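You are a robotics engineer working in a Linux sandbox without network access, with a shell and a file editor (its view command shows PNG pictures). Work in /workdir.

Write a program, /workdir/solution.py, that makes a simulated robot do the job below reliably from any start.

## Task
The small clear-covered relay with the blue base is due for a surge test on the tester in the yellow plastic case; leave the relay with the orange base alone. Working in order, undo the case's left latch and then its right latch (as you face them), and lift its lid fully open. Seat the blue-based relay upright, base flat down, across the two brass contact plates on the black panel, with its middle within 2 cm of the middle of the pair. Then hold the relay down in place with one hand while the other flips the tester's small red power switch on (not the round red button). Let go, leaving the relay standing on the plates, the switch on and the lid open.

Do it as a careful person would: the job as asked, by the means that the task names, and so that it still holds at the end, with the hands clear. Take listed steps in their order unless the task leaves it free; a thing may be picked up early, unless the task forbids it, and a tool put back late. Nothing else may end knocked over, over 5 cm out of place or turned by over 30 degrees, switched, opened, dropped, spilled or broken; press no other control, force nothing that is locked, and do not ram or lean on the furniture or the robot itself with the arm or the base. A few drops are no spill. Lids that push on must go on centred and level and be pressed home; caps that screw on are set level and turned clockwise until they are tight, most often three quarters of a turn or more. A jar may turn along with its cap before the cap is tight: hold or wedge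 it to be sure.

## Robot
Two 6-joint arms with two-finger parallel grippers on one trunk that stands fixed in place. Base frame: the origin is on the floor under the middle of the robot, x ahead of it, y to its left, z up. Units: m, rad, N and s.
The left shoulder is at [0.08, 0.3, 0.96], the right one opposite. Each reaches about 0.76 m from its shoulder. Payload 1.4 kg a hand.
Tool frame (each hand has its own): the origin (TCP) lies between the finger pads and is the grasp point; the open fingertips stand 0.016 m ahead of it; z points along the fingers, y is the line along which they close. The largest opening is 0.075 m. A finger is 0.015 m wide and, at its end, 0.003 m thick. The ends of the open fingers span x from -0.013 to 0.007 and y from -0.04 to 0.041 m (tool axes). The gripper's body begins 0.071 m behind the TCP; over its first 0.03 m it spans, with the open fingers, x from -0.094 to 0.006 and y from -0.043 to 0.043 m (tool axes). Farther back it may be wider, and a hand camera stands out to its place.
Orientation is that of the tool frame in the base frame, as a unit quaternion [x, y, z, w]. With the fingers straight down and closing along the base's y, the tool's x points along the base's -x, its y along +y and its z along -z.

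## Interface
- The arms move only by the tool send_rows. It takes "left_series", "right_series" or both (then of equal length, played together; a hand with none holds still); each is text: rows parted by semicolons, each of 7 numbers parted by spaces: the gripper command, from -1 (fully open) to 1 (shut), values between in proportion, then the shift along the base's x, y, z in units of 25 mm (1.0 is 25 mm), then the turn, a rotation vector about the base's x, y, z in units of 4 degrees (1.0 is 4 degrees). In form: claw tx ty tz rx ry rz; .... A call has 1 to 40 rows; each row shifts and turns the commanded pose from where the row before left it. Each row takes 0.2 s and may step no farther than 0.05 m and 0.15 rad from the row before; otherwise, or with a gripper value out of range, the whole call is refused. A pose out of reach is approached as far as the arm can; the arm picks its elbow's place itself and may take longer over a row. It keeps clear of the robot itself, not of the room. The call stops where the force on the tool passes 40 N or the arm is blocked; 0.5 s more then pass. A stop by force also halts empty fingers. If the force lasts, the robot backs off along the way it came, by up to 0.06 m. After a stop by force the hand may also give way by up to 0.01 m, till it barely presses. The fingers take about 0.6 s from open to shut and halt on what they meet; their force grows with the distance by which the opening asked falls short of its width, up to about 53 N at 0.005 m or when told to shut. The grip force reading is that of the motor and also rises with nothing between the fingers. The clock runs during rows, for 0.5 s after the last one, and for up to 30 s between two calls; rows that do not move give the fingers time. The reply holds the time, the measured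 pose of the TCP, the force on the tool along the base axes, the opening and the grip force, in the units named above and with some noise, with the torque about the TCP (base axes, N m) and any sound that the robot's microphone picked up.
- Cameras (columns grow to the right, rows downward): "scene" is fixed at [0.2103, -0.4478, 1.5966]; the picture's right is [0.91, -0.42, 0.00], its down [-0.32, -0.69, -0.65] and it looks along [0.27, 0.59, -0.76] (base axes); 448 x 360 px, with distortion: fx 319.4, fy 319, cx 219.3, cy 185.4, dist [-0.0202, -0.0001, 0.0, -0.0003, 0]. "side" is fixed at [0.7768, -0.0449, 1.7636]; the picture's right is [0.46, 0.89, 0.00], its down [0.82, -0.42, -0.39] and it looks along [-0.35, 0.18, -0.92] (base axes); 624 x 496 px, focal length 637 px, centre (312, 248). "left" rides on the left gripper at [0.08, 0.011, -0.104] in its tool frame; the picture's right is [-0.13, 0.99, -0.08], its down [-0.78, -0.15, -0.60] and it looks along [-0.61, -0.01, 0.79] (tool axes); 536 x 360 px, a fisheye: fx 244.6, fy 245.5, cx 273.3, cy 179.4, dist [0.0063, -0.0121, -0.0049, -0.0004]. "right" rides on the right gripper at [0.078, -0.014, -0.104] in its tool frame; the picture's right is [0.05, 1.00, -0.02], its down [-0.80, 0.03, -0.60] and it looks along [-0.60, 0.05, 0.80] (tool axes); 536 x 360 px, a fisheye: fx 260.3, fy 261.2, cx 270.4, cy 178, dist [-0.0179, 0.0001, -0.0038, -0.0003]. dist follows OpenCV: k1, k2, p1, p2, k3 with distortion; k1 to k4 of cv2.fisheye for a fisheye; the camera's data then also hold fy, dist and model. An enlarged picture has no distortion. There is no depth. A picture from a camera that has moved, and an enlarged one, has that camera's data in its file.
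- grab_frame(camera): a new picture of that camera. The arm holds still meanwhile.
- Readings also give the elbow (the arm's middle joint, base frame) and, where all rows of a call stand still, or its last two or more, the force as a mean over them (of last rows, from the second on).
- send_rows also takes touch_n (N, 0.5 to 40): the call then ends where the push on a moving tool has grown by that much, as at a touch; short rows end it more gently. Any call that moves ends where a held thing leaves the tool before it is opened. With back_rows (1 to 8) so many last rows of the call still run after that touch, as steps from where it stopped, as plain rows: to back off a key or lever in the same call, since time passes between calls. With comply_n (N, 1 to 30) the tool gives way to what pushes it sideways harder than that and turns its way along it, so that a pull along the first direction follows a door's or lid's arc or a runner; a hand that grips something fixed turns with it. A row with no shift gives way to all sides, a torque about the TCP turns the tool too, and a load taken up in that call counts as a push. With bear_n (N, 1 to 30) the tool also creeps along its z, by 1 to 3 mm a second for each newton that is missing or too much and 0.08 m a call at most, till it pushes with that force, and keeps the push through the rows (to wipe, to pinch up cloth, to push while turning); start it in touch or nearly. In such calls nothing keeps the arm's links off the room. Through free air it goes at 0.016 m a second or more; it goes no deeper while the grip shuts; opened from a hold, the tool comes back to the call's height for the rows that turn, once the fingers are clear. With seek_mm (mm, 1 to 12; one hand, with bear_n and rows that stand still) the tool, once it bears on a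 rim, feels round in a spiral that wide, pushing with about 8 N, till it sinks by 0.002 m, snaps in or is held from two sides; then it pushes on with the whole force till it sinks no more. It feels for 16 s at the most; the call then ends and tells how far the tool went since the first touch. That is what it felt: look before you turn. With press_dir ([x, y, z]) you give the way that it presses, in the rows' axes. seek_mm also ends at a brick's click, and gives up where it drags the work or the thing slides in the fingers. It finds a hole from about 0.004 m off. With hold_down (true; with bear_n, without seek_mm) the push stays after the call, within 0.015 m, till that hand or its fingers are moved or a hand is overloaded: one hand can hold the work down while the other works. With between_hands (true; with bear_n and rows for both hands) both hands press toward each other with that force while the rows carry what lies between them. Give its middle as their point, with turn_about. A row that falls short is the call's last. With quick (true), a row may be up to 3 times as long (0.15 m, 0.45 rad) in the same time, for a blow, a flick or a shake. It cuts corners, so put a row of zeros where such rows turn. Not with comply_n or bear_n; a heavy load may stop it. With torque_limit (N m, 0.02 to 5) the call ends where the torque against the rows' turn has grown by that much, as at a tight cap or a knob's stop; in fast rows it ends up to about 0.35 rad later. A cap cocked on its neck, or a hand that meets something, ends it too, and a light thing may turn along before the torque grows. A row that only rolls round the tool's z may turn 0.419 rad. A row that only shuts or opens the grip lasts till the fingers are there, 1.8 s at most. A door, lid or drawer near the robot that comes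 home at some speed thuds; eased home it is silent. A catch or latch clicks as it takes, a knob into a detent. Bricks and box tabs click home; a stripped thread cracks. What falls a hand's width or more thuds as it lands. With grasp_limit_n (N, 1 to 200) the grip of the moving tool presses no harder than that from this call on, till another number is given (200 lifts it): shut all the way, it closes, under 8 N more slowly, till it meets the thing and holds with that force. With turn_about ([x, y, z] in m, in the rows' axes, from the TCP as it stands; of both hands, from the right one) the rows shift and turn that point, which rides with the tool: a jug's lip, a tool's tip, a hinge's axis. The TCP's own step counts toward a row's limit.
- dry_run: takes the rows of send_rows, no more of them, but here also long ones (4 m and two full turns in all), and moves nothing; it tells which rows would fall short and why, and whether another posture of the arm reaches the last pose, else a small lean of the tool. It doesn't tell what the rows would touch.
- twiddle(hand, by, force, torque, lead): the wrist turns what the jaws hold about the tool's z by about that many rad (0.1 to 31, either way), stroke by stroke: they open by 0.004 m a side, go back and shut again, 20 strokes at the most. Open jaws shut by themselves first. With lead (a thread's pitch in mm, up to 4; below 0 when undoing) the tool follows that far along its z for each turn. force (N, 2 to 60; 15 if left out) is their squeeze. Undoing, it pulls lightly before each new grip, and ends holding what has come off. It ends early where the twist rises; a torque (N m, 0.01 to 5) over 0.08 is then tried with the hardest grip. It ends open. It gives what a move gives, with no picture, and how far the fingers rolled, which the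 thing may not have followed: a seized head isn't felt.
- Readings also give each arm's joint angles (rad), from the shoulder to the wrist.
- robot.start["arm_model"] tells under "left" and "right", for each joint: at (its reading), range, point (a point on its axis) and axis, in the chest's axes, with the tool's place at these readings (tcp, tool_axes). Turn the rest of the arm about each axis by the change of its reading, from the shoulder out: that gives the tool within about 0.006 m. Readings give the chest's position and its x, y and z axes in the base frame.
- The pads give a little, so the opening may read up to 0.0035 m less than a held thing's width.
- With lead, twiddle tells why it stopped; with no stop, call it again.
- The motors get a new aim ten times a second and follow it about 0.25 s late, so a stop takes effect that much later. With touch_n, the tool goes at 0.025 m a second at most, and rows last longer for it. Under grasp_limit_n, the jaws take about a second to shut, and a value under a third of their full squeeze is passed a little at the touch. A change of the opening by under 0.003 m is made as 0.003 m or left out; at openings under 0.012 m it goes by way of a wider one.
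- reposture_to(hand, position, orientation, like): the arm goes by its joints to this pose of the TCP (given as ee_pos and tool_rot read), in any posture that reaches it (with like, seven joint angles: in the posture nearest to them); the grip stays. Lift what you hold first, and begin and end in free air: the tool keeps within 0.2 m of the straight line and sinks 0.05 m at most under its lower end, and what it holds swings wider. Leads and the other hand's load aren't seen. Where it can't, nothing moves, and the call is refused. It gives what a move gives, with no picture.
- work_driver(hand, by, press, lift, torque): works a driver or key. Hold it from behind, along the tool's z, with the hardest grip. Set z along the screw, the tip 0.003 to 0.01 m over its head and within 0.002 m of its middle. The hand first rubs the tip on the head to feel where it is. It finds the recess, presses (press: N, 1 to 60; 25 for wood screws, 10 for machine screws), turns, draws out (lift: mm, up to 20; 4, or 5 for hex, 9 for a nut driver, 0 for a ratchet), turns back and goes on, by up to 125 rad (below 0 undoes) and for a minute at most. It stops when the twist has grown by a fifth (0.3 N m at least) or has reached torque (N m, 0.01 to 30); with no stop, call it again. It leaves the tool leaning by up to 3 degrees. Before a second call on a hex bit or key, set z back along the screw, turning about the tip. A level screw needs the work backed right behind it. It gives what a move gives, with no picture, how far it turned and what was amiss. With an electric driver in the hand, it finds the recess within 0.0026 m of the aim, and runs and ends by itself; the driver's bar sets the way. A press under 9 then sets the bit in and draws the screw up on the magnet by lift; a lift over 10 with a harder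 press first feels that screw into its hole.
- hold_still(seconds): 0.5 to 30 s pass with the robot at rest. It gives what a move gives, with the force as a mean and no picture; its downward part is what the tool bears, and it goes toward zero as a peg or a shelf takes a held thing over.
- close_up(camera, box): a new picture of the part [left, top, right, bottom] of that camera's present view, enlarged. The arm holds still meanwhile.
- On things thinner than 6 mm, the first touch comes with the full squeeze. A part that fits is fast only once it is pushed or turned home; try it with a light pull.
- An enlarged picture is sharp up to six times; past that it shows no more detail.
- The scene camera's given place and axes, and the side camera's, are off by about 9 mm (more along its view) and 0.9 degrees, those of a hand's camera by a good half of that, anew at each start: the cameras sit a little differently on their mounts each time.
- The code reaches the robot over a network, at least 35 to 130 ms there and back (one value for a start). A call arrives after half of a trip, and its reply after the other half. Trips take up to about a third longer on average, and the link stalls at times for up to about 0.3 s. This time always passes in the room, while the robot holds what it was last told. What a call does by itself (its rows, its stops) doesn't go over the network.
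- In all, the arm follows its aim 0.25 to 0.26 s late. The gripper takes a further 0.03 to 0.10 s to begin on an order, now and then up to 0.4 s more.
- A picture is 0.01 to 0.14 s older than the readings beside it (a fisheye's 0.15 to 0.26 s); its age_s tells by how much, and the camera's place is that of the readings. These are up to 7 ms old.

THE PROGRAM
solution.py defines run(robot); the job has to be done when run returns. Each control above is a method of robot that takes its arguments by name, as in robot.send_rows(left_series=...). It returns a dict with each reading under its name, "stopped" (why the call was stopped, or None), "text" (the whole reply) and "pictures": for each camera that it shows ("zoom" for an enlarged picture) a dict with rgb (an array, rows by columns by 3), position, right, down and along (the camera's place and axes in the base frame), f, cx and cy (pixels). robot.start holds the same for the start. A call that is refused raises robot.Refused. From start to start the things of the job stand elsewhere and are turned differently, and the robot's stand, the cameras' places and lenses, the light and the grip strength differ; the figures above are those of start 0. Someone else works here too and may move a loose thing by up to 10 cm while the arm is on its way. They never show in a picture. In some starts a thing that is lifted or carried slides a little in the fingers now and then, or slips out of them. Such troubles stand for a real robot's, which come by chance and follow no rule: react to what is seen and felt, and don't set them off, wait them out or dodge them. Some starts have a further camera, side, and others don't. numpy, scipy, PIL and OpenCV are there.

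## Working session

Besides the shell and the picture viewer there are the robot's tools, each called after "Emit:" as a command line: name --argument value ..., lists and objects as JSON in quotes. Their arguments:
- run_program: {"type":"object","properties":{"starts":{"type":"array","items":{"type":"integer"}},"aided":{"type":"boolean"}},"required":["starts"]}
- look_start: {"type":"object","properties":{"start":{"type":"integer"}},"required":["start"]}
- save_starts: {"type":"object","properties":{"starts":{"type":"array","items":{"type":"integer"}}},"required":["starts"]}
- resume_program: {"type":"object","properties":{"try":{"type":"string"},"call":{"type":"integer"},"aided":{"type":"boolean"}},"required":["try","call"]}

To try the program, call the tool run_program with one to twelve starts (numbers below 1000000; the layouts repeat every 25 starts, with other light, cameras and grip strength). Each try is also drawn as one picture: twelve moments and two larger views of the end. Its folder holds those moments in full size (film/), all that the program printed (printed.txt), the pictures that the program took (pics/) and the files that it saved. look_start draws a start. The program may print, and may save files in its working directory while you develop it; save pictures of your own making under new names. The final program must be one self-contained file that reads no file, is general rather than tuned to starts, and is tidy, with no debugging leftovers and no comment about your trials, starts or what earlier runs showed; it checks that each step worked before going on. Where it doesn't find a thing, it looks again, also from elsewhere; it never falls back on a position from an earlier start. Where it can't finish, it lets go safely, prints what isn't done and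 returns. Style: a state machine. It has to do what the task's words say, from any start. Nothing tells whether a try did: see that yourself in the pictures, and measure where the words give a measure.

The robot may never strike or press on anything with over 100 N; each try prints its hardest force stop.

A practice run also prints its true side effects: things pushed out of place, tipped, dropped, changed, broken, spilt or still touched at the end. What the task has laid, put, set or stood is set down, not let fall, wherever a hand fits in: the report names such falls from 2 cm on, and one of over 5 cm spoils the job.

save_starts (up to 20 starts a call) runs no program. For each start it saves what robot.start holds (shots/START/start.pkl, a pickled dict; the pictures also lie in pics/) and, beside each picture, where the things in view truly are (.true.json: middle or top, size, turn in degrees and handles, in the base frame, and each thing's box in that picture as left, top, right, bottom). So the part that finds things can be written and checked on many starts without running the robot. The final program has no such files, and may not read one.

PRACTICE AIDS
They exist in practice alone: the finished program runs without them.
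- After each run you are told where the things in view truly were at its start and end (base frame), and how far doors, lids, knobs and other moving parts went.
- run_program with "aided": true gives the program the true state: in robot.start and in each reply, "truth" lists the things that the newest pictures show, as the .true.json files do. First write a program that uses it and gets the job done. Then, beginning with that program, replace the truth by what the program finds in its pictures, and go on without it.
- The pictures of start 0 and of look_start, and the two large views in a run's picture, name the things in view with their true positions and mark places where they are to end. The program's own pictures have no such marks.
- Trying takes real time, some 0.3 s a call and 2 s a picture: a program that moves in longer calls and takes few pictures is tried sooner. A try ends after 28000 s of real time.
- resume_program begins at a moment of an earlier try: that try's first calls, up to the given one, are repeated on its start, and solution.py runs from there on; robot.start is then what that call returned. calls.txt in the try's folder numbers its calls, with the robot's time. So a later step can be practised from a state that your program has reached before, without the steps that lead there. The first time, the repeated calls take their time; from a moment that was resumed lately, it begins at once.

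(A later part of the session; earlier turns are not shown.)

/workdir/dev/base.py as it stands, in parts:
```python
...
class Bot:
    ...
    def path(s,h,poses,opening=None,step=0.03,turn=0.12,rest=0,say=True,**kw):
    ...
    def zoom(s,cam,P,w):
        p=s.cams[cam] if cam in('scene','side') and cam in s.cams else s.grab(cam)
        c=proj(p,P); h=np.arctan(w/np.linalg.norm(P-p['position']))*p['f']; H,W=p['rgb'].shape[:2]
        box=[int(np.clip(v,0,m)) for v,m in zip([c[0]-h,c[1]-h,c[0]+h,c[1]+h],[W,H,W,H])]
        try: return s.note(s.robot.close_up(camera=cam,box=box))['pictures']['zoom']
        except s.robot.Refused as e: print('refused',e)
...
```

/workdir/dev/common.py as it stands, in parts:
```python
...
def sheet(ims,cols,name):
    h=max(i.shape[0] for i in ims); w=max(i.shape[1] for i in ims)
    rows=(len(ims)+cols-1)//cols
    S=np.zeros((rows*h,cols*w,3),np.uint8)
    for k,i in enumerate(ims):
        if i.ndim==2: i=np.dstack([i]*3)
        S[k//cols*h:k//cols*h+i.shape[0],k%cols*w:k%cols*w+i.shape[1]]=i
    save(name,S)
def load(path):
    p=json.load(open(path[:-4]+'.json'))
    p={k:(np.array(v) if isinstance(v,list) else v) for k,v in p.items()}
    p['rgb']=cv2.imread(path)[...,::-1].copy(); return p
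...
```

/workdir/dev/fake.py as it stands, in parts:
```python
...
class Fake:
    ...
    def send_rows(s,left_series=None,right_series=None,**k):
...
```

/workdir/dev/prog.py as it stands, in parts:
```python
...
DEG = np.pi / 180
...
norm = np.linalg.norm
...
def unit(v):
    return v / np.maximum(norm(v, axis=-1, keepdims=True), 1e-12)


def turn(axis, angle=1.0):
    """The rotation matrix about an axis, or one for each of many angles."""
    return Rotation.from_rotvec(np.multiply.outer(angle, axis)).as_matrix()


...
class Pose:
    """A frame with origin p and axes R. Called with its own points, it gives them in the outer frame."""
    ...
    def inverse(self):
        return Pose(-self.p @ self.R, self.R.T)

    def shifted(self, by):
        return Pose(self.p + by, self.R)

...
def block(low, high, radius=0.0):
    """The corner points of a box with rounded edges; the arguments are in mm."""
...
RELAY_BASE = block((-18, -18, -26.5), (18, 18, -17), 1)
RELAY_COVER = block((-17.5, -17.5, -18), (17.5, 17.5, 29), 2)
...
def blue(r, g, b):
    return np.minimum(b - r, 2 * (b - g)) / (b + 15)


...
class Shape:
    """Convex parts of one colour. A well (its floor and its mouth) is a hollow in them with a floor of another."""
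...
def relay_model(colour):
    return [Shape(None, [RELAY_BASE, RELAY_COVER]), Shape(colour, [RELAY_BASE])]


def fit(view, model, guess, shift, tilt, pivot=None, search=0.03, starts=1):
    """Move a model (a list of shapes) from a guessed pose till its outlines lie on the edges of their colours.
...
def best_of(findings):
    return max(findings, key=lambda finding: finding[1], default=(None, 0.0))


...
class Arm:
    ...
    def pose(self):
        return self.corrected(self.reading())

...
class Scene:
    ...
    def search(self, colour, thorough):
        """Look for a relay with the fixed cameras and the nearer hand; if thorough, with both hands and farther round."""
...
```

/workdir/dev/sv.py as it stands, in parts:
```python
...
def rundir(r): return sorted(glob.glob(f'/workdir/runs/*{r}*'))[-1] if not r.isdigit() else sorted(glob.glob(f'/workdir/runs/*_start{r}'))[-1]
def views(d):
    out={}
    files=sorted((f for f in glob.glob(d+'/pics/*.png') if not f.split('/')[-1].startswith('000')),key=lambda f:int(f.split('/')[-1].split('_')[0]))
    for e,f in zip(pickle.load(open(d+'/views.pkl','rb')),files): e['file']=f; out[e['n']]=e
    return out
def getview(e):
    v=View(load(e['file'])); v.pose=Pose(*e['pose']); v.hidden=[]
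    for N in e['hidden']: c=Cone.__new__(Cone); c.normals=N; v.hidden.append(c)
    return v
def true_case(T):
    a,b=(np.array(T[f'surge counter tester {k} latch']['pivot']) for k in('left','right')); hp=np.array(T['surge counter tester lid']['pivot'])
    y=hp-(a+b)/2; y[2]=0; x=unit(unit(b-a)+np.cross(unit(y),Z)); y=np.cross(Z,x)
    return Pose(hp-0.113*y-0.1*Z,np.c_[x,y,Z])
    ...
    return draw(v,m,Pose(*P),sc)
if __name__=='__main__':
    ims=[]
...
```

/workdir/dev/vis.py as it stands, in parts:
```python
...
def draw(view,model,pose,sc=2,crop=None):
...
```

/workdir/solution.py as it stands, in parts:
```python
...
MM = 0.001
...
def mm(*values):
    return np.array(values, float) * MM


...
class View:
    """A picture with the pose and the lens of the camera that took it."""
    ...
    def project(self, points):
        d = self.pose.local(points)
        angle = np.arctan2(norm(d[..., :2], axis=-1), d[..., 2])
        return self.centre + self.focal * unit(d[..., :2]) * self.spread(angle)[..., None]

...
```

```bash
cd /workdir/dev; cat vis.py common.py; ls ../runs | tail -80 | tr '\n' ' '; python3 -c "
from sv import *
V=views(rundir('113'))
e=V[83]; print(e['file']); print(e['truth']['24 volt relay']); print([ (f[0],round(f[3],2)) for f in e['fits']])
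import json; print(open(e['file'].replace('.png','.json')).read())
"; ls $(ls -d ../runs/*start113 | tail -1)/pics | head -30
```

```text
from common import *
from prog import *
def undist(p):
    p=dict(p)
    if p.get('model')=='radial':
        K=np.array([[p['f'],0,p['cx']-.5],[0,p['fy'],p['cy']-.5],[0,0,1]]); p['rgb']=cv2.undistort(p['rgb'],K,np.array(p['dist'],float)); del p['model'],p['dist']
    return p
def draw(view,model,pose,sc=2,crop=None):
    im=view.rgb*min(2.5,255/np.percentile(view.rgb,97)) if crop else view.rgb
    im=cv2.resize(im.clip(0,255).astype(np.uint8),None,fx=sc,fy=sc,interpolation=cv2.INTER_CUBIC); allp=[]
    for sh,col in zip(model,[(0,255,255),(255,0,255),(0,255,0)]):
        P,N=sh.outline(pose.local(view.pose.p),5/sc/view.f); px=(view.project(pose(P))+.5)*sc-.5; allp.append(px)
        for u in px: cv2.circle(im,(int(round(u[0])),int(round(u[1]))),1,col,-1)
    if crop:
        c=np.vstack(allp).mean(0); im=cv2.getRectSubPix(im,(crop,crop),(float(int(c[0])+.5),float(int(c[1])+.5)))
    if view.pose.R[2,1]>0.3: im=im[::-1,::-1]
    return im
import json,glob,pickle,numpy as np,cv2
def truth(s):
    T={}
    for f in glob.glob(f'/workdir/shots/{s}/pics/*.true.json'):
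        for t in json.load(open(f))['things']: T[t['name']]=t
    return T
def start(s): return pickle.load(open(f'/workdir/shots/{s}/start.pkl','rb'))
def save(name,rgb): cv2.imwrite(name,np.ascontiguousarray(rgb[...,::-1]))
def sheet(ims,cols,name):
    h=max(i.shape[0] for i in ims); w=max(i.shape[1] for i in ims)
    rows=(len(ims)+cols-1)//cols
    S=np.zeros((rows*h,cols*w,3),np.uint8)
    for k,i in enumerate(ims):
        if i.ndim==2: i=np.dstack([i]*3)
        S[k//cols*h:k//cols*h+i.shape[0],k%cols*w:k%cols*w+i.shape[1]]=i
    save(name,S)
def load(path):
    p=json.load(open(path[:-4]+'.json'))
    p={k:(np.array(v) if isinstance(v,list) else v) for k,v in p.items()}
    p['rgb']=cv2.imread(path)[...,::-1].copy(); return p
def lab(im,s):
    im=np.ascontiguousarray(im).copy(); cv2.putText(im,str(s),(5,20),0,0.6,(255,0,255),2); return im
003_start6 003_start8 004_start22 005_start22 006_start22 007_start22 008_start22 009_start22 010_start22 011_start22 012_start22 013_start22 014_start22 015_start22 016_start22 017_start0 017_start3 018_start18 018_start20 018_start6 018_start9 019_start20 020_start22 021_start20 021_start22 022_start10 022_start19 022_start20 022_start6 023_start1 023_start10 023_start11 023_start12 023_start2 023_start4 023_start5 023_start7 024_start11 024_start7 025_start1 025_start11 025_start18 025_start19 025_start21 025_start4 025_start6 025_start7 026_start21 027_start21 028_start1 028_start11 028_start18 028_start19 028_start20 028_start4 029_start107 029_start113 029_start114 029_start115 029_start116 029_start117 029_start123 029_start124 /workdir/runs/029_start113/pics/103_zoom.png
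{'name': '24 volt relay', 'centre': [0.481, -0.281, 0.769], 'size': [0.036, 0.036, 0.058], 'yaw': -179.0, 'tilt': 0, 'foot_top_z': [0.74, 0.798]}
[('spot', np.float64(0.48)), ('blue', np.float64(0.48)), ('blue', np.float64(0.15)), ('<genexpr>', np.float64(0.48)), ('<genexpr>', np.float64(0.48)), ('<genexpr>', np.float64(0.51))]
{"position": [0.3262, -0.2951, 0.815], "right": [-0.1072, 0.9918, -0.0697], "down": [0.0087, 0.071, 0.9974], "along": [0.9942, 0.1063, -0.0162], "f": 514.3, "cx": 282.2, "cy": 455.4, "age_s": 0.246}
000_left.json
000_left.png
000_right.json
000_right.png
000_scene.json
000_scene.png
000_side.json
000_side.png
006_side.json
006_side.png
007_scene.json
007_scene.png
010_left.json
010_left.png
011_left.json
011_left.png
015_right.json
015_right.png
016_right.json
016_right.png
018_zoom.json
018_zoom.png
019_zoom.json
019_zoom.png
021_side.json
021_side.png
023_right.json
023_right.png
038_right.json
038_right.png
```

```bash
cd /workdir/dev; cat > rs.py <<'E'
# dataset of close relay views
from sv import *
import os
def dataset():
    out=[]
    for d in sorted(glob.glob('/workdir/runs/0[2-9]*_start*')):
        if not os.path.exists(d+'/views.pkl'): continue
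        try: V=views(d)
        except Exception as ex: continue
        for n,e in V.items():
            if e['name'] in('left','right') and 'zoom' in e['file'] and e['fits'] and e['fits'][0][0]=='spot' and '24 volt relay' in e['truth']:
                t=e['truth']['24 volt relay']
                if t['tilt']>5: continue
                C=true_case(e['truth']); T=Pose(*e['tester']); e['true']=T@C.inverse()@Pose(t['centre'],turn(Z,t['yaw']*DEG))
                e['id']=d.split('/')[-1].replace('_start',':')[1:]+f':{n}'; out.append(e)
    return out
if __name__=='__main__':
    D=dataset(); print(len(D))
    for e in D:
        v=Pose(*e['fits'][-1][1]); r=e['true'].p-v.p; d=unit(r); m=e['fits'][-1][2][0]-e['true'].p
        print(e['id'],f"el{np.arcsin(-d[2])/DEG:.0f} d{norm(r)*1000:.0f} along{m@d*1000:.0f} aside{norm(m-m@d*d)*1000:.0f} s{e['fits'][0][3]:.2f}/{e['fits'][-1][3]:.2f}",end=' | ')
E
python3 rs.py
```

```text
113
22:10:35 el37 d205 along1 aside8 s0.70/0.72 | 22:10:54 el33 d200 along-3 aside6 s0.73/0.75 | 22:10:84 el19 d198 along2 aside5 s0.50/0.69 | 22:10:102 el24 d188 along0 aside4 s0.64/0.65 | 22:10:121 el21 d199 along-4 aside4 s0.62/0.61 | 22:10:144 el24 d189 along0 aside0 s0.63/0.62 | 22:10:152 el18 d200 along-2 aside0 s0.58/0.57 | 22:6:57 el31 d207 along-2 aside10 s0.56/0.62 | 22:6:78 el26 d193 along-2 aside1 s0.56/0.56 | 23:1:80 el26 d185 along-10 aside19 s0.54/0.79 | 23:1:105 el25 d176 along-1 aside1 s0.60/0.60 | 23:10:34 el38 d208 along-1 aside10 s0.71/0.74 | 23:10:57 el32 d202 along-5 aside7 s0.69/0.70 | 23:10:87 el19 d197 along-55 aside32 s0.46/0.11 | 23:10:88 el19 d197 along22 aside19 s0.47/0.49 | 23:10:90 el20 d180 along-1 aside13 s0.37/0.56 | 23:10:107 el25 d192 along-2 aside4 s0.67/0.71 | 23:10:124 el32 d178 along0 aside1 s0.63/0.66 | 23:10:129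 el20 d199 along-1 aside3 s0.61/0.62 | 23:10:157 el13 d178 along-1 aside1 s0.58/0.58 | 23:10:176 el18 d197 along-2 aside2 s0.59/0.59 | 23:12:62 el30 d180 along-4 aside9 s0.67/0.74 | 23:12:91 el29 d177 along3 aside1 s0.59/0.58 | 23:12:99 el16 d208 along-2 aside1 s0.60/0.59 | 23:2:76 el26 d192 along36 aside14 s0.36/0.18 | 23:2:77 el26 d192 along11 aside15 s0.52/0.66 | 23:2:99 el21 d182 along-2 aside0 s0.68/0.67 | 23:2:129 el20 d193 along-2 aside0 s0.71/0.70 | 23:5:101 el27 d198 along5 aside6 s0.58/0.73 | 23:5:151 el28 d193 along-2 aside1 s0.70/0.71 | 23:5:170 el27 d197 along-1 aside1 s0.70/0.71 | 23:5:178 el20 d175 along1 aside1 s0.68/0.68 | 23:7:61 el39 d194 along-7 aside4 s0.78/0.78 | 23:7:80 el35 d187 along-0 aside0 s0.70/0.70 | 23:7:110 el38 d209 along-2 aside0 s0.70/0.71 | 23:7:116 el34 d197 along-1 aside1 s0.68/0.68 | 23:7:136 el30 d187 along-2 aside1 s0.66/0.67 | 23:7:144 el45 d204 along-4 aside1 s0.73/0.74 | 25:11:77 el31 d200 along6 aside1 s0.72/0.72 | 25:11:98 el25 d189 along-2 aside1 s0.54/0.53 | 25:11:125 el44 d216 along-2 aside1 s0.65/0.64 | 25:18:115 el22 d183 along3 aside6 s0.56/0.57 | 25:18:135 el17 d187 along-1 aside1 s0.67/0.67 | 25:18:143 el20 d189 along-0 aside1 s0.66/0.65 | 25:19:114 el25 d196 along-4 aside9 s0.67/0.73 | 25:19:134 el20 d179 along-1 aside1 s0.54/0.55 | 25:19:142 el12 d182 along-2 aside2 s0.65/0.66 | 25:21:60 el32 d195 along-5 aside18 s0.41/0.62 | 25:21:82 el26 d185 along-1 aside2 s0.64/0.64 | 25:21:114 el36 d206 along-2 aside0 s0.59/0.61 | 25:21:120 el37 d202 along-2 aside0 s0.65/0.66 | 25:21:143 el36 d194 along-2 aside1 s0.71/0.71 | 25:21:151 el41 d204 along-2 aside1 s0.66/0.67 | 25:4:98 el88 d217 along2 aside4 s0.62/0.65 | 25:4:116 el39 d201 along0 aside1 s0.74/0.75 | 25:4:137 el34 d182 along-0 aside0 s0.60/0.60 | 25:4:145 el43 d207 along-2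 aside3 s0.72/0.73 | 25:6:60 el32 d208 along-3 aside8 s0.57/0.62 | 25:6:83 el26 d195 along-1 aside0 s0.56/0.56 | 25:6:113 el34 d217 along10 aside1 s0.62/0.45 | 25:6:134 el53 d208 along-1 aside1 s0.60/0.61 | 25:7:58 el34 d187 along-2 aside4 s0.78/0.78 | 25:7:79 el28 d181 along-2 aside1 s0.63/0.64 | 25:7:116 el34 d200 along-1 aside1 s0.64/0.65 | 25:7:122 el38 d196 along-1 aside0 s0.72/0.72 | 25:7:143 el34 d179 along-1 aside1 s0.72/0.72 | 29:107:65 el35 d194 along-1 aside5 s0.78/0.79 | 29:107:68 el27 d163 along0 aside3 s0.74/0.74 | 29:107:91 el28 d184 along-1 aside0 s0.70/0.71 | 29:107:121 el40 d210 along-3 aside1 s0.73/0.73 | 29:113:80 el26 d182 along4 aside8 s0.58/0.65 | 29:113:83 el18 d159 along34 aside11 s0.48/0.51 | 29:113:90 el30 d162 along19 aside18 s0.54/0.46 | 29:113:93 el21 d134 along43 aside24 s0.48/0.49 | 29:113:100 el28 d141 along18 aside25 s0.52/0.54 | 29:113:103 el15 d135 along22 aside17 s0.51/0.51 | 29:113:121 el21 d144 along-1 aside1 s0.51/0.58 | 29:113:126 el27 d201 along-3 aside1 s0.61/0.63 | 29:113:130 el20 d168 along-3 aside1 s0.59/0.60 | 29:113:149 el23 d188 along-1 aside1 s0.59/0.59 | 29:113:157 el20 d196 along-3 aside2 s0.57/0.57 | 29:114:66 el38 d135 along37 aside15 s0.04/0.11 | 29:114:67 el38 d135 along21 aside19 s0.09/0.57 | 29:114:69 el42 d177 along-11 aside22 s0.65/0.76 | 29:114:71 el39 d196 along3 aside12 s0.79/0.79 | 29:114:74 el33 d165 along5 aside11 s0.77/0.78 | 29:114:93 el32 d188 along-2 aside1 s0.68/0.68 | 29:114:121 el43 d210 along-2 aside1 s0.74/0.74 | 29:114:197 el41 d213 along-1 aside0 s0.75/0.75 | 29:115:67 el26 d190 along-0 aside6 s0.59/0.69 | 29:115:69 el19 d166 along0 aside7 s0.69/0.71 | 29:115:89 el22 d184 along-1 aside0 s0.65/0.65 | 29:115:97 el23 d201 along-2 aside0 s0.64/0.64 | 29:116:146 el24 d182 along5 aside4 s0.60/0.61 | 29:116:149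 el16 d154 along5 aside3 s0.54/0.54 | 29:116:167 el18 d179 along-0 aside1 s0.61/0.61 | 29:116:175 el18 d189 along-1 aside1 s0.59/0.59 | 29:117:89 el26 d192 along14 aside13 s0.64/0.70 | 29:117:92 el19 d158 along5 aside6 s0.71/0.75 | 29:123:70 el26 d190 along3 aside8 s0.46/0.73 | 29:123:73 el18 d158 along2 aside8 s0.68/0.67 | 29:123:93 el19 d187 along-2 aside1 s0.57/0.57 | 29:123:101 el26 d261 along-0 aside1 s0.06/0.64 | 29:123:107 el25 d193 along-2 aside1 s0.61/0.61 | 29:123:111 el17 d162 along-1 aside0 s0.54/0.54 | 29:123:128 el21 d178 along-2 aside1 s0.59/0.60 | 29:123:136 el18 d163 along-1 aside1 s0.73/0.73 | 29:124:82 el17 d274 along-37 aside17 s0.08/0.67 | 29:124:84 el21 d232 along-6 aside3 s0.37/0.66 | 29:124:86 el23 d206 along-5 aside1 s0.72/0.72 | 29:124:88 el17 d178 along-4 aside1 s0.68/0.68 | 29:124:108 el19 d194 along-1 aside1 s0.58/0.59 | 29:124:116 el16 d176 along-0 aside1 s0.63/0.63 | 
```

```bash
cd /workdir/dev; cat > t20.py <<'E'
from rs import *
D={e['id']:e for e in dataset()}; ims=[]
ids=sys.argv[1:]
for k in ids:
    e=D[k]; v=getview(e); v.pose=Pose(*e['fits'][-1][1]); P=Pose(*e['fits'][-1][2])
    sc=1.0*norm(P.p-v.pose.p)/v.f*3200
    ims.append(lab(draw(v,relay_model(blue),P,sc,330),k))
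for k in ids:
    e=D[k]; v=getview(e); v.pose=Pose(*e['fits'][-1][1]); P=Pose(*e['fits'][-1][2]); sc=1.0*norm(P.p-v.pose.p)/v.f*3200
    t=blue(*cv2.split(v.rgb)); v.rgb=cv2.applyColorMap((t.clip(0,0.8)/0.8*255).astype(np.uint8),cv2.COLORMAP_TURBO)[...,::-1].astype(np.float32)
    ims.append(draw(v,relay_model(blue),e['true'],sc,330))
sheet(ims,len(ids),'/workdir/dev/v/s.png')
E
python3 t20.py 29:113:80 29:113:83 29:113:93 29:113:103 23:10:88
```

```text
(no output)
```

View /workdir/dev/v/s.png

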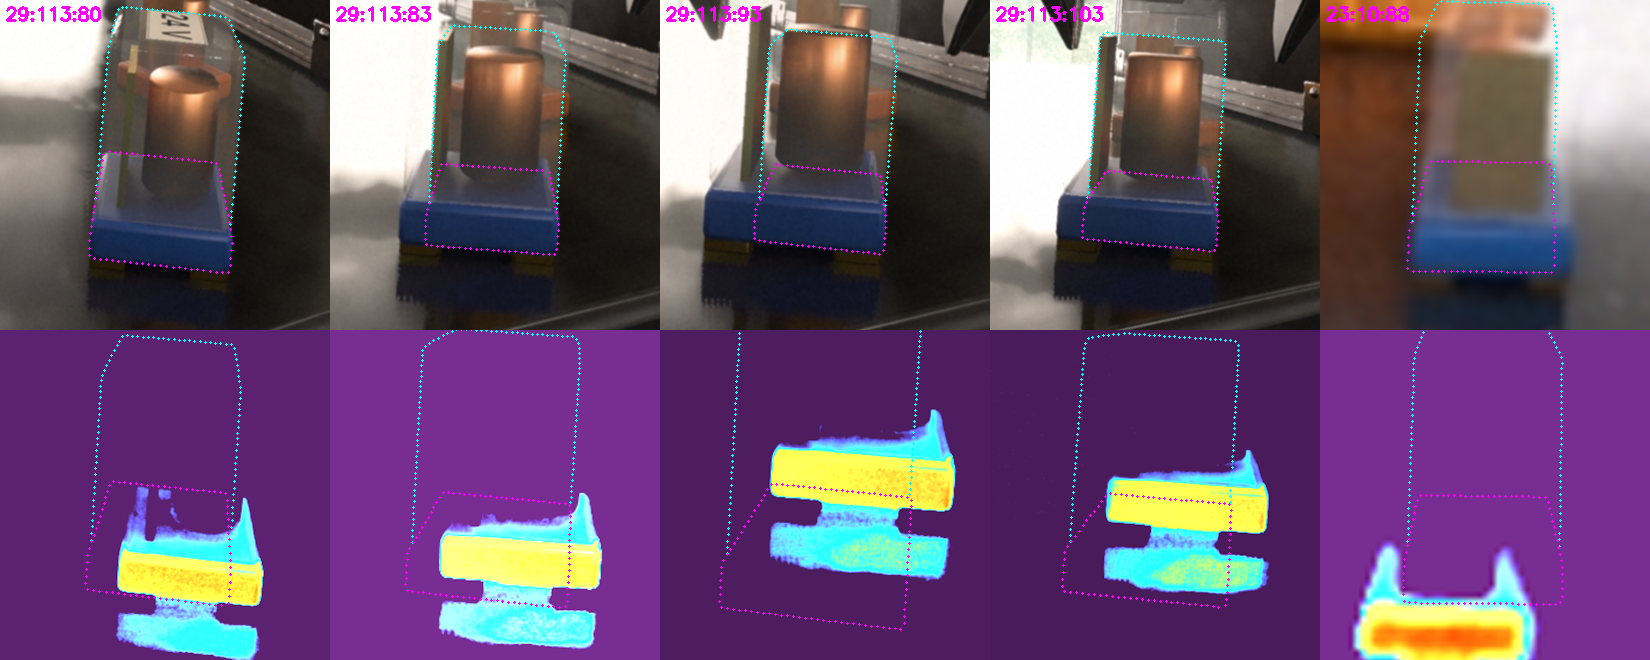

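```bash
cd /workdir/dev; cat > t21.py <<'E'
from rs import *
import prog, time
from multiprocessing import Pool
class Dense(Shape):
    def __init__(s,k,*a): Shape.__init__(s,*a); s.k=k
    def outline(s,eye,spacing): return Shape.outline(s,eye,spacing/s.k)
TOP=block((-17.3,-17.3,-17),(17.3,17.3,-17))
MODELS={'old':relay_model(blue),
 'd3':[Shape(None,[RELAY_BASE,RELAY_COVER]),Dense(3,blue,[RELAY_BASE])],
 'd5':[Dense(.6,None,[RELAY_BASE,RELAY_COVER]),Dense(3,blue,[RELAY_BASE])],
 'w3':[Shape(None,[RELAY_BASE,RELAY_COVER]),Dense(3,blue,[RELAY_BASE],[TOP,TOP*[1.02,1.02,1]])]}
D=[e for e in dataset() if e['fits'][-1][3]>0.45]
def one(e):
    v=getview(e); v.pose=Pose(*e['fits'][-1][1]); P=Pose(*e['fits'][-1][2]); d=unit(P.p-v.pose.p)
    al=(P.p-e['true'].p)@d
    if al>15: P=P.shifted(-d*(al-4))
    rng=np.random.default_rng(1); out={}
    G=[Pose(P.p+rng.normal(0,.007,3),turn(Z,rng.normal(0,.08))@e['true'].R) for _ in range(4)]
    for k,m in MODELS.items():
        r=[]
        for g in G:
            f,s0=fit(v,m,g,0.008,0.15*Z,search=0.08,starts=4)
            f,s=best_of(fit(v,m,f,0.015,(l,l,.1),search=se) for l,se in((0,0),(.03,0),(.03,.03)))
            x=f.p-P.p; r.append((x@d*1000,norm(x-x@d*d)*1000,s0,s,f))
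        out[k]=r
    return out
if __name__=='__main__':
    t=time.time(); R=Pool(2).map(one,D); pickle.dump(R,open('/tmp/t21.pkl','wb'))
    for k in MODELS:
        A=np.array([[x[:4] for x in r[k]] for r in R]); bad=(abs(A[...,0])>8)|(A[...,1]>5)
        print(k,'bad',bad.sum(),'/',bad.size,'median along',np.median(A[...,0]).round(1),'sd',A[...,0][~bad].std().round(1),'s0 good',np.percentile(A[...,2][~bad],[1,10,50]).round(2),'s good',np.percentile(A[...,3][~bad],[1,10,50]).round(2),'s bad',np.percentile(A[...,3][bad],[50,90,100]).round(2))
        print('   ',' '.join(f"{e['id']}({','.join(f'{a:.0f}' for a in A[i,bad[i],0])})" for i,e in enumerate(D) if bad[i].any()))
    print(time.time()-t)
E
OMP_NUM_THREADS=1 python3 t21.py
```

```text
Still running in the background as job /tmp/bash_jobs.1000/77f0e9984085 (pid 6834).
```

```bash
cd /workdir/dev; cat lg.sh; R=029 sh lg.sh 114 'SEAT_RELAY ->' 'CHECK' | grep -v genexpr | cut -c1-190 | head -120
```

```text
# usage: lg.sh start [from-regex] [to-regex] : compact log of the last run of that start
d=$(ls -d /workdir/runs/${R:-*}_start$1 | tail -1)
sed -n "/${2:-.}/,/${3:-NEVER}/p" $d/log.txt | sed -e 's/  */ /g' -e 's/\[ /[/g' -e 's/ \]/]/g' -e 's/ 110 \[[^]]*\] yaw [0-9]* tilt 0//' -e 's/left =168.0 right=168.0//' -e 's/fire =-0.0//' -e 's/\([0-9]\)\.\([] ]\)/\1\2/g'| cut -c1-220
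[93] == SEAT_RELAY -> SWITCH_ON cpu 67 t 198 TRUE case [619.8 -387.7 741] -117.6  lid=105.0 24 [76.2 3.9 113] yaw 12 tilt 0 power=-18.0 
[94] r travel/travel 11 tip [87.9 -282.7 330.6] h17 t26 y-73 F [-0.7 1.8 0.7] gap 55.7 
[95] fit track_tester side 0.85 moved [0.7 -0.7 0] [0 0 -0]
[95] == SWITCH_ON -> BRING_NEAR cpu 68 t 206 TRUE case [619.8 -387.7 741] -117.6  lid=105.0 24 [76.2 3.9 113] yaw 12 tilt 0 power=-18.0 
[96] fit track_tester side 0.85 moved [0.7 -0.7 0] [0 0 -0]
[97] r travel/travel 14 tip [-0.5 -182.7 111.5] h1 t40 y-0 F [-0.1 0.8 1.5] gap 35.7 
[98] fit register right 0.82 moved [3.4 9.5 -7.3] [1.7 3.3 2.7]
[98] corr r [-6.6 2.4 -5.4] offset [-22.3 -15.3 10] skew [3.3 -3 7.6]
[99] r slide_tester/reach 4 tip [2.6 -157.9 73.3] h-0 t40 y-0 F [3.1 -5.4 1.8] gap 35.7 
[100] r reach/settle 1 tip [0.5 -155.3 71.6] h-0 t40 y-0 F [1.9 -3.9 1.5] gap 35.7 
[101] r slide_tester/nudge 3 tip [1 -139.4 53.2] h-0 t40 y-0 F [2 -3.2 1.4] gap 35.7 
[102] r slide_tester/grip 3 tip [0.6 -140.4 51.9] h-0 t39 y-0 F [0.4 -1.9 1.9] gap 15.9 
[103] r bring_near/slide_tester 40 tip [-5.8 -153.3 51.1] h0 t40 y-1 F [1.3 10.7 0.4] gap 15.9 
[104] r bring_near/slide_tester 1 tip [-5.8 -153.4 51] h0 t40 y-1 F [0.7 11.1 -0.3] gap 15.9 
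[105] r bring_near/slide_tester 11 tip [-10.4 -167.3 51.5] h-0 t40 y-1 F [1.4 11.1 0.8] gap 15.9 
[106] r bring_near/slide_tester 11 tip [-14.5 -180.8 52] h-0 t40 y-1 F [0 10.1 0.2] gap 15.9 
[107] r bring_near/slide_tester 10 tip [-19.8 -197.5 53] h0 t40 y-1 F [-0 8.9 2.3] gap 15.9 
[108] r bring_near/slide_tester 12 tip [-25.3 -214.7 53.8] h-0 t40 y-2 F [0.3 9.1 2] gap 15.9 
[109] r bring_near/slide_tester 12 tip [-29.5 -231.7 54.5] h-0 t40 y-2 F [0.5 9.2 1.9] gap 15.9 
[110] r bring_near/slide_tester 5 tip [-31.2 -239.4 54.6] h0 t40 y-1 F [0.1 8.5 2.6] gap 15.9 
[111] r slide_tester/relax 4 tip [-31.2 -237.5 55.6] h-0 t41 y-2 F [-1 1.7 -1.6] gap 15.9 
[112] r slide_tester/grip 3 tip [-30.9 -237.9 55.5] h-0 t41 y-2 F [-1.1 1.7 -0.4] gap 33.8 
[113] r slide_tester/nudge 6 tip [-31.8 -286.7 107.2] h0 t39 y-1 F [1.1 1.2 -3.5] gap 33.8 
[113] == BRING_NEAR -> SWITCH_ON cpu 71 t 248 TRUE case [544.1 -319.9 741] -120.9  lid=105.0 24 [74.6 6.1 113] yaw 13 tilt 0 power=-18.0 
[114] r travel/travel 13 tip [88.2 -199.7 327.5] h23 t25 y-66 F [1.6 -2.1 -5.6] gap 33.8 
[115] fit track_tester side 0.83 moved [-3.2 -6 0] [0 0 -3.1]
[116] l travel/travel 13 tip [-148.1 -128.4 146.3] h-19 t50 y-109 F [-3.3 -10.5 -0.3] gap 0.0 
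[117] fit register left 0.70 moved [9 24 -29.4] [2.1 3.3 -1.2]
[117] corr l [-23.1 -18.7 19.5] offset [-23.1 -18.7 19.5] skew [-1.7 -3.7 0.1]
[118] corr l [-0.6 0.5 -0.2] offset [-23.7 -18.1 19.3] skew [-1.7 -3.7 0.1]
[119] r travel/travel 8 tip [84.9 -30.2 173.3] h17 t20 y-73 F [0.8 -3.8 -1.1] gap 0.0 
[120] fit register right 0.82 moved [-12.6 -9.7 -6.2] [-1.9 2.3 -3.7]
[120] corr r [8.2 -0.9 1.8] offset [-14.2 -16.2 11.8] skew [-0 -5 4.8]
[121] fit spot right 0.74 moved [1.8 0 0.4] [-0 0 1.2]
[121] corr r [-0 0 -0.4] offset [-14.2 -16.2 11.4] skew [-0 -5 4.8]
[121] relay [75.2 3.7 113] h-121 t180 y-167 TRUE case [544.1 -319.9 741] -120.9  lid=105.0 24 [74.6 6.1 113] yaw 13 tilt 0 power=-18.0 
[122] r hold_down/reach 2 tip [75.8 2.1 173.6] h18 t21 y-73 F [4.5 -8.5 -3.3] gap 0.0 
[123] r reach/settle 1 tip [74.3 4 170.6] h18 t20 y-72 F [2.2 -4.9 -1.4] gap 0.0 
[124] r feel/nudge 1 tip [73.7 5.3 161.8] h18 t20 y-72 F [-0.3 3.3 2.5] gap 0.0 
[125] r feel/nudge 1 tip [74.1 4.5 154.7] h18 t20 y-72 F [-0.7 2.4 1.8] gap 0.0 
[126] r feel/nudge 1 tip [74.1 4.6 152.3] h18 t20 y-72 F [0.8 0.7 1.9] gap 0.0 
[127] r feel/nudge 1 tip [74.9 3.4 148.6] h18 t20 y-72 F [-0.6 1.3 2.1] gap 0.0 
[128] r feel/nudge 1 tip [74.5 3.9 146.3] h18 t20 y-72 F [0.4 0.1 2.6] gap 0.0 
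[129] r feel/nudge 1 tip [74.4 4.3 144.6] h17 t21 y-72 F [-0 0.4 1.9] gap 0.0 
[130] r feel/nudge 1 tip [74.4 4.3 144.4] h17 t21 y-72 F [-0.5 2.2 5.9] gap 0.0 
[131] r switch_on/hold_down 6 tip [74.3 3.7 143.8] h18 t21 y-72 F [-0.1 2.9 12] gap 0.0 
[132] l flip/reach 9 tip [-102.3 -62.7 102.2] h-15 t70 y-107 F [-2.1 -7.2 2] gap 0.0 
[133] l reach/settle 1 tip [-101.1 -60.7 100.9] h-15 t70 y-106 F [-1.4 -6.7 1.9] gap 0.0 
[134] l feel/nudge 1 tip [-100.9 -54.2 103.5] h-15 t71 y-105 F [-3.9 -14.4 2.9] gap 0.0 
[135] l feel/nudge 1 tip [-100 -50.9 102.6] h-15 t71 y-105 F [-2.9 -12.5 2.1] gap 0.0 
[136] l feel/nudge 1 tip [-98.7 -47.6 102.3] h-15 t71 y-106 F [-1.8 -9 1.8] gap 0.0 
[137] l feel/nudge 1 tip [-98.8 -45.2 100.5] h-15 t71 y-105 F [-2.5 -9.1 2] gap 0.0 
[138] l feel/nudge 1 tip [-97.1 -44.7 100.6] h-16 t70 y-105 F [-2.1 -11.1 1.6] gap 0.0 
[139] l feel/nudge 1 tip [-94.3 -41.4 100.2] h-16 t71 y-104 F [-1.9 -8.9 1.8] gap 0.0 
[140] l switch_on/flip 2 tip [-93.9 -40 101] h-16 t71 y-104 F [-1.6 -10.6 0.5] gap 0.0 
[141] l switch_on/flip 2 tip [-94 -38.9 102.7] h-16 t71 y-104 F [2.3 1.1 -0.4] gap 0.0 
[142] l switch_on/flip 2 tip [-93.8 -36.5 106.6] h-16 t72 y-104 F [1 -5.9 1.1] gap 0.0 
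[143] l switch_on/flip 2 tip [-112.5 -18.5 132] h-13 t78 y-105 F [2.6 10.6 -1] gap 0.0 
[144] l flip/relax 1 tip [-113.4 -17.8 132.4] h-13 t78 y-104 F [1.6 4.3 0.2] gap 0.0 
[145] l <module>/switch_on 11 tip [-144 -127.5 133.6] h-20 t50 y-110 F [2.1 8.9 -2.2] gap 0.0 
[146] fit register left 0.66 moved [1.4 1.9 4.4] [-0.5 0.1 -0]
[146] corr l [-1.7 -3.2 -2.8] offset [-25.4 -21.3 16.5] skew [-1.9 -3.4 0.4]
[147] corr l [1.6 -1.5 0.3] offset [-23.7 -22.8 16.9] skew [-1.9 -3.4 0.4]
[148] l flip/reach 8 tip [-104.4 -62.1 102.1] h-15 t69 y-105 F [0.9 1 1.3] gap 0.0 
[149] l reach/settle 1 tip [-99.6 -60.3 101.5] h-15 t70 y-106 F [-4.2 -11.6 2] gap 0.0 
[150] l feel/nudge 1 tip [-98.3 -53.8 104.4] h-15 t71 y-106 F [0 1.7 0] gap 0.0 
[151] l feel/nudge 1 tip [-99.1 -51.6 102.8] h-15 t71 y-106 F [-1.6 -4.9 2.6] gap 0.0 
[152] l feel/nudge 1 tip [-98.5 -48.5 100.2] h-15 t71 y-105 F [-3 -8.5 1.8] gap 0.0 
[153] l feel/nudge 1 tip [-97.2 -46.3 101.3] h-15 t71 y-105 F [-0.5 -2.9 2.2] gap 0.0 
[154] l feel/nudge 1 tip [-99 -43.5 99.2] h-15 t71 y-105 F [-1.4 -7.2 0.3] gap 0.0 
[155] l feel/nudge 1 tip [-97.7 -41.4 100.8] h-15 t70 y-105 F [-1.6 -9.8 2] gap 0.0 
[156] l switch_on/flip 2 tip [-97.4 -39.9 103.3] h-16 t71 y-105 F [-1.5 -12.1 2.3] gap 0.0 
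[157] l switch_on/flip 2 tip [-98.2 -36.3 109] h-15 t72 y-105 F [-2 -12.1 1.1] gap 0.0 
[158] l switch_on/flip 2 tip [-108.1 -25.6 123.3] h-13 t76 y-106 F [1.2 3 -1] gap 0.0 
[159] l flip/relax 1 tip [-107.5 -26.2 123.1] h-13 t76 y-106 F [0.8 0.7 -0.7] gap 0.0 
[160] l <module>/switch_on 10 tip [-143.1 -128.9 130.7] h-20 t49 y-110 F [0.4 -2.2 -2.6] gap 0.0 
[161] fit register left 0.66 moved [1.1 -1.7 -0.6] [0.1 0.1 -0]
[161] corr l [-1.5 1.9 0.1] offset [-25.2 -20.9 17] skew [-2 -3.5 0.5]
[162] corr l [1.6 -1.5 0.3] offset [-23.7 -22.4 17.3] skew [-2 -3.5 0.5]
[163] l flip/reach 8 tip [-102.9 -62.8 101.7] h-15 t69 y-106 F [-2.8 -7 2.7] gap 0.0 
[164] l reach/settle 1 tip [-100.4 -58.7 103.8] h-15 t71 y-105 F [-1.2 -4.5 2.6] gap 0.0 
[165] l reach/settle 1 tip [-99.9 -59 103.8] h-15 t71 y-105 F [-1.1 -6.9 1.5] gap 0.0 
[166] l reach/settle 1 tip [-100.3 -60.1 102.1] h-15 t71 y-105 F [-0.9 1.2 2.2] gap 0.0 
[167] l reach/settle 1 tip [-100.1 -61.5 98.7] h-15 t70 y-105 F [-3.4 -12.1 2.3] gap 0.0 
[168] l feel/nudge 1 tip [-99 -57.4 98.1] h-15 t70 y-105 F [-3.1 -10.6 2] gap 0.0 
[169] l feel/nudge 1 tip [-99.6 -53.9 99.6] h-15 t70 y-105 F [-3.5 -12.5 2.8] gap 0.0 
[170] l feel/nudge 1 tip [-100 -50.8 99.7] h-15 t70 y-105 F [-0.5 -2.1 -0.2] gap 0.0 
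[171] l feel/nudge 1 tip [-98.5 -47.8 100.3] h-15 t70 y-105 F [-1.8 -8.3 0.9] gap 0.0 
[172] l feel/nudge 1 tip [-99 -45.5 99.3] h-15 t70 y-104 F [-1.1 -6.4 1.8] gap 0.0 
[173] l feel/nudge 1 tip [-98.6 -42.7 99.9] h-15 t70 y-104 F [-0.5 -7.3 2.1] gap 0.0 
[174] l feel/nudge 1 tip [-95.7 -42.3 99.2] h-16 t69 y-104 F [-1.4 -13.1 3.8] gap 0.0 
[175] l feel/nudge 1 tip [-92.9 -41.2 100.3] h-17 t69 y-104 F [-2.9 -19.8 4.9] gap 0.0 
[176] l switch_on/flip 2 tip [-91.5 -38.9 102.8] h-17 t70 y-104 F [-0.3 -7.5 1] gap 0.0 
[177] l switch_on/flip 2 tip [-91.5 -38.6 103.1] h-17 t70 y-104 F [1.6 -4.5 0.5] gap 0.0 
[178] l switch_on/flip 2 tip [-91.2 -37.9 103.7] h-17 t70 y-104 F [0.2 -13.6 1.6] gap 0.0 
[179] l switch_on/flip 2 tip [-90.5 -34.8 107.1] h-17 t71 y-104 F [0.3 -8.9 -0.1] gap 0.0 
[180] l switch_on/flip 2 tip [-120.3 -12.7 134.8] h-12 t77 y-107 F [-2.2 -8.6 0] gap 0.0 
[181] l flip/relax 2 tip [-120.4 -12.3 136.1] h-12 t77 y-107 F [-1.7 -6.9 -0.2] gap 0.0 
[182] l <module>/switch_on 11 tip [-144.4 -128.4 132.6] h-20 t49 y-110 F [-1.1 -5.4 -2.7] gap 0.0 
[183] fit register left 0.66 moved [0.6 -1.4 0.1] [0.1 -0 -0.1]
[183] corr l [-0.9 1.5 -0.3] offset [-24.6 -20.9 17] skew [-2 -3.6 0.4]
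[184] corr l [1.2 -1.1 -0.3] offset [-23.4 -22 16.8] skew [-2 -3.6 0.4]
[184] !! SETBACK the lever doesn't go over TRUE case [544.1 -319.9 741] -120.9  lid=105.0 24 [74.6 6.1 113] yaw 13 tilt 0 power=-18.0 
[185] l let_go/relax 1 tip [-145.8 -129.1 131.2] h-20 t49 y-109 F [-0.1 -2.4 -0.6] gap 0.0 
[186] l let_go/nudge 4 tip [-152.8 -149.8 165.6] h-20 t49 y-109 F [1.8 8.9 0.2] gap 0.0 
[187] r let_go/relax 4 tip [73.7 4.5 144.5] h18 t21 y-72 F [-0.1 0 0.2] gap 0.0 
[188] r let_go/nudge 5 tip [78.8 -9.6 185.3] h18 t20 y-72 F [0.4 -1.1 -2.8] gap 0.0 
[189] l travel/travel 13 tip [-314.3 -468.7 330.6] h2 t26 y-88 F [1.5 3.3 3.6] gap 0.0 
[190] r travel/travel 8 tip [93.6 -191.6 331.9] h27 t25 y-64 F [-1.2 3.6 3.1] gap 0.0 
[191] fit track_tester side 0.84 moved [0.1 0 0] [0 0 -0.1]
[192] l travel/travel 14 tip [-123 -137.3 147] h-5 t49 y-95 F [-1.6 -7.9 -0.2] gap 0.0 
[193] fit register left 0.62 moved [3 2.1 -5.5] [1.3 -0.5 0.3]
[193] corr l [-0.6 1.9 1.9] offset [-24 -20.1 18.6] skew [-0.9 -3.9 -0.4]
[194] corr l [-1.8 1.6 -0.7] offset [-25.8 -18.5 17.9] skew [-0.9 -3.9 -0.4]
[195] r travel/travel 8 tip [81 -25.5 178.1] h18 t26 y-72 F [-1.6 0.3 2.4] gap 0.0 
[196] fit register right 0.81 moved [-1.8 -1.5 -2.8] [-0.4 0.3 0.1]
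[196] corr r [0.9 0.2 2.1] offset [-13.3 -16 13.5] skew [-0.4 -5.1 5.1]
[197] fit spot right 0.75 moved [1.1 -0.6 0.9] [0 -0 -0]
[197] corr r [-0.3 -0.2 -0.9] offset [-13.5 -16.2 12.6] skew [-0.5 -5.3 5.2]
[197] relay [75.1 5.2 113] h-51 t180 y-167 TRUE case [544.1 -319.9 741] -120.9  lid=105.0 24 [74.6 6.1 113] yaw 13 tilt 0 power=-18.0 
```

```bash
cd /workdir/dev; for d in ../runs/02[5-9]_start*; do if grep -q 'switch_on/flip' $d/log.txt; then echo "== $d"; python3 - $d <<'E'
import sys,re
L=open(sys.argv[1]+'/log.txt').read().split('\n'); out=''
for i,l in enumerate(L):
    if 'switch_on/flip' in l or (i+1<len(L) and 'switch_on/flip' in L[i+1] and 'tip' in l):
        m=re.search(r'tip \[(.*?)\] (h\S+ t\S+)',l); p=[float(x) for x in m[1].split()]
        if 'feel' in l: out+='\n   '+m[2]+': '
        out+='(%.0f %.0f %.0f)%s'%(*p,'CLICK' if 'click' in l else '')
print(out[1:])
E
fi; done; cat /tmp/bash_jobs.1000/77f0e9984085/stdout
```

```text
== ../runs/025_start11
   h-26 t70: (-98 -45 96)(-100 -43 94)(-102 -41 91)(-103 -40 92)(-104 -40 92)(-110 -33 92)(-148 15 119)
   h-26 t70: (-95 -47 101)(-96 -45 103)(-95 -44 106)(-95 -42 109)(-96 -40 109)(-97 -39 110)(-97 -37 111)(-160 22 123)CLICK
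== ../runs/025_start18
   h-0 t49: (-100 -49 98)(-101 -48 96)(-101 -47 96)(-102 -46 96)(-102 -46 96)(-105 -43 97)(-105 -24 112)CLICK
== ../runs/025_start19
   h-0 t49: (-101 -49 97)(-102 -49 98)(-102 -48 98)(-102 -47 98)(-101 -30 112)CLICK
== ../runs/025_start21
   h-27 t70: (-95 -48 100)(-94 -45 104)(-94 -44 106)(-95 -42 106)(-96 -40 107)(-137 -3 125)CLICK
== ../runs/025_start4
   h-16 t71: (-94 -47 102)(-94 -46 103)(-95 -45 103)(-94 -43 104)(-95 -40 106)(-117 -18 118)CLICK
== ../runs/029_start107
   h-21 t70: (-95 -46 100)(-96 -45 101)(-96 -44 101)(-97 -44 101)(-97 -43 102)(-98 -40 103)(-109 -27 115)CLICK
== ../runs/029_start113
   h-1 t50: (-99 -49 98)(-98 -47 98)(-100 -35 103)CLICK
== ../runs/029_start114
   h-16 t71: (-94 -41 100)(-94 -40 101)(-94 -39 103)(-94 -36 107)(-112 -18 132)
   h-15 t70: (-98 -41 101)(-97 -40 103)(-98 -36 109)(-108 -26 123)
   h-17 t69: (-93 -41 100)(-92 -39 103)(-92 -39 103)(-91 -38 104)(-90 -35 107)(-120 -13 135)
   h-11 t75: (-98 -41 102)(-98 -40 102)(-104 -33 112)(-110 -27 122)CLICK
== ../runs/029_start115
   h1 t49: (-102 -48 95)(-102 -47 96)(-102 -47 96)(-103 -46 96)(-104 -45 96)(-104 -42 97)(-106 -10 125)CLICK
== ../runs/029_start116
   h0 t50: (-100 -49 101)(-101 -47 102)(-100 -28 112)CLICK
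== ../runs/029_start123
   h-0 t55: (-100 -48 101)(-101 -47 101)(-100 -44 102)(-104 -32 105)CLICK
== ../runs/029_start124
   h-1 t49: (-99 -47 96)(-100 -46 96)(-100 -46 96)(-102 -44 96)(-99 -32 106)CLICK
```

```bash
cd /workdir/dev; cat x2.py; cat mk.sh; sed -n 130,146p ../runs/029_start114/calls.txt | cut -c1-150; cat ../runs/029_start114/pics/000_side.json; cat ../runs/029_start114/pics/000_scene.json; cat /tmp/bash_jobs.1000/77f0e9984085/stdout
```

```text
_run=run
def run(robot):
    class P:
        start=robot.start; Refused=robot.Refused
        @property
        def _n(s): return robot._n
        def __getattr__(s,k):
            def f(**kw):
                r=getattr(robot,k)(**kw)
                if robot._n in(17,19): print(robot._n,list(kw.values())[0].count(';')+1,r['text'][:1500])
                if robot._n==17: print(kw)
                if robot._n==19: raise StopIteration
                return r
            return f
    try: _run(P())
    except StopIteration: pass
# usage: mk.sh [max setbacks] [stop after state] : dev/prog.py = the program; solution.py = the program + logging wrapper
cd /workdir && cat src/[a-e]_*.py > dev/prog.py && sed -e "s/^_MAXSET = .*/_MAXSET = ${1:-99}/" -e "s/^_STOP = .*/_STOP = '$2'/" dev/wrap.py | cat dev/prog.py - ${X:+dev/$X} > solution.py && python3 -m py_compile solution.py
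130 273.0 s send_rows
131 275.4 s send_rows
132 276.1 s send_rows
133 277.0 s send_rows
134 277.8 s send_rows
135 278.5 s send_rows
136 279.3 s send_rows
137 280.1 s send_rows
138 280.8 s send_rows
139 281.8 s send_rows
140 282.8 s send_rows
141 283.7 s send_rows
142 284.7 s send_rows
143 285.5 s send_rows
144 288.2 s send_rows
145 288.3 s grab_frame
146 290.4 s close_up
{"position": [0.4707, -0.4891, 2.2007], "right": [0.9447, -0.3281, 0.0], "down": [-0.3187, -0.9178, -0.2366], "along": [0.0776, 0.2235, -0.9716], "f": 681.4, "cx": 312.0, "cy": 248.0, "age_s": 0.112}{"position": [0.5142, -0.8744, 1.4973], "right": [0.9985, 0.0556, 0.0], "down": [0.038, -0.6824, -0.73], "along": [-0.0406, 0.7289, -0.6834], "f": 379.1, "cx": 227.7, "cy": 180.9, "fy": 378.5, "dist": [-0.0126, 0.0003, 0.0001, 0.0, 0], "model": "radial", "age_s": 0.092}
```

```bash
cd /workdir/dev; cat > mkres.py <<'E'
# usage: mkres.py rundir first last x y z radius : solution.py replays logged calls first..last with close-ups of a tester point between
from sv import *
d=sys.argv[1]; a,b=int(sys.argv[2]),int(sys.argv[3]); V=views(d); e=[v for n,v in V.items() if n<a][-1]
P=true_case(e['truth'])(mm(*map(float,sys.argv[4:7]))); boxes={}
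for c in('side','scene'):
    v=View(load(f'{d}/pics/000_{c}.png')); h=v.f*float(sys.argv[7])*MM/norm(P-v.pose.p); u=v.project(P); boxes[c]=[int(x) for x in np.r_[u-h,u+h]]
rows=[(q['side'],q['rows']) for q in pickle.load(open(d+'/rows.pkl','rb')) if a<=q['n']<=b]
open('/workdir/solution.py','w').write(f'''open('/nonexistent-dev-marker') if False else None
def run(robot):
    for side,rows in [(0,0)]+{rows!r}:
        if side: r=robot.send_rows(**{{side+'_series':rows}}); print(r[side+'_ee_pos'],r[side+'_joint angles'],r.get('heard'))
        for c,b in {boxes!r}.items(): robot.close_up(camera=c,box=b)
    raise SystemExit
''')
E
python3 mkres.py ../runs/029_start114 140 142 -100 -45 100 60
```

```text
(no output)
```

Emit:
resume_program --try "029_start114" --call 138

```text
start 114: the program ran to its end; ended at 284 s after 11 calls; force stops 0; side effects: surge was pushed out of place; relay a is still touched; surge power is still touched; picture: runs/030_start114/film.png
truly, at the start (base frame, m): surge counter tester left latch middle [0.554, -0.242, 0.847], turned to 0.0 degrees (shut 0.0, open 168.0); surge counter tester right latch middle [0.462, -0.417, 0.847], turned to 0.0 degrees (shut 0.0, open 168.0); surge counter tester lid middle [0.617, -0.387, 0.873], turned to -0.0 degrees (shut 0.0, open 105.0); 24 volt relay middle [0.368, -0.467, 0.77], turned 161.0 degrees; flat black case right latch middle [0.561, 0.386, 0.865], turned to 0.0 degrees (shut 0.0, open 168.0); surge counter tester middle [0.598, -0.377, 0.791], turned -118.0 degrees; 110 volt relay middle [0.384, -0.541, 0.77], turned -174.0 degrees; flat black case handle middle [0.571, 0.57, 0.782], turned to -0.0 degrees (shut 0.0, open 90.0); deep black case left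 handle middle [0.496, -0.631, 0.845], turned to -0.0 degrees (shut 0.0, open 90.0); flat black case lid middle [0.748, 0.562, 0.898], turned to -0.0 degrees (shut 0.0, open 100.0)
truly, at the end (base frame, m): surge counter tester left latch middle [0.484, -0.169, 0.771], turned to 168.0 degrees (shut 0.0, open 168.0); surge counter tester right latch middle [0.383, -0.339, 0.771], turned to 168.0 degrees (shut 0.0, open 168.0); surge counter tester lid middle [0.692, -0.408, 0.943], turned to 105.0 degrees (shut 0.0, open 105.0); 24 volt relay middle [0.511, -0.387, 0.854], turned -108.0 degrees; counter tester contact pad top [0.505, -0.384, 0.825], turned -121.0 degrees; surge counter tester power switch middle [0.562, -0.214, 0.836], turned to -17.0 degrees (shut -18.0, open 18.0); surge counter tester fire button middle [0.526, -0.263, 0.828], slid to -0.0 (shut 0.0, open 0.004); surge counter tester middle [0.525, -0.309, 0.791], turned -121.0 degrees; 110 volt relay middle [0.384, -0.541, 0.77], turned -174.0 degrees; deep black case left handle middle [0.496, -0.631, 0.845], turned to -0.0 degrees (shut 0.0, open 90.0)
truly, parts that move: surge counter tester left latch turns from 0 (shut) to 168 (open) degrees: 0 at the start, 0 to 168 on the way, 168 at the end; surge counter tester right latch turns from 0 (shut) to 168 (open) degrees: 0 at the start, 0 to 168 on the way, 168 at the end; surge counter tester lid turns from 0 (shut) to 105 (open) degrees: -0 at the start, -0 to 105 on the way, 105 at the end; flat black case right latch turns from 0 (shut) to 168 (open) degrees: 0 at the start, 0 to 0 on the way, 0 at the end; flat black case handle turns from 0 (shut) to 90 (open) degrees: -0 at the start, -0 to -0 on the way, -0 at the end; deep black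 case left handle turns from 0 (shut) to 90 (open) degrees: -0 at the start, -0 to -0 on the way, -0 at the end; flat black case lid turns from 0 (shut) to 100 (open) degrees: -0 at the start, -0 to -0 on the way, -0 at the end; deep black case lid turns from 0 (shut) to 100 (open) degrees: -0 at the start, -0 to -0 on the way, -0 at the end
[0.5588, -0.2043, 0.833] [0.775, 1.216, 0.0, 0.937, -0.185, 1.503, -0.005] None
[0.5598, -0.2056, 0.8343] [0.777, 1.222, 0.0, 0.927, -0.183, 1.504, -0.002] None
[0.5608, -0.2062, 0.8355] [0.777, 1.222, 0.0, 0.927, -0.192, 1.51, -0.002] None
```

```bash
cd /workdir/dev; sh mk.sh 3; python3 -c "
from common import *
F=sorted(glob.glob('/workdir/runs/030_start114/pics/*zoom.png'))[-8:]
ims=[cv2.resize(cv2.imread(f)[...,::-1],(400,400),interpolation=cv2.INTER_CUBIC) for f in F[::2]+F[1::2]]
sheet(ims,4,'v/s.png')"; cat /tmp/bash_jobs.1000/77f0e9984085/stdout
```

```text
(no output)
```

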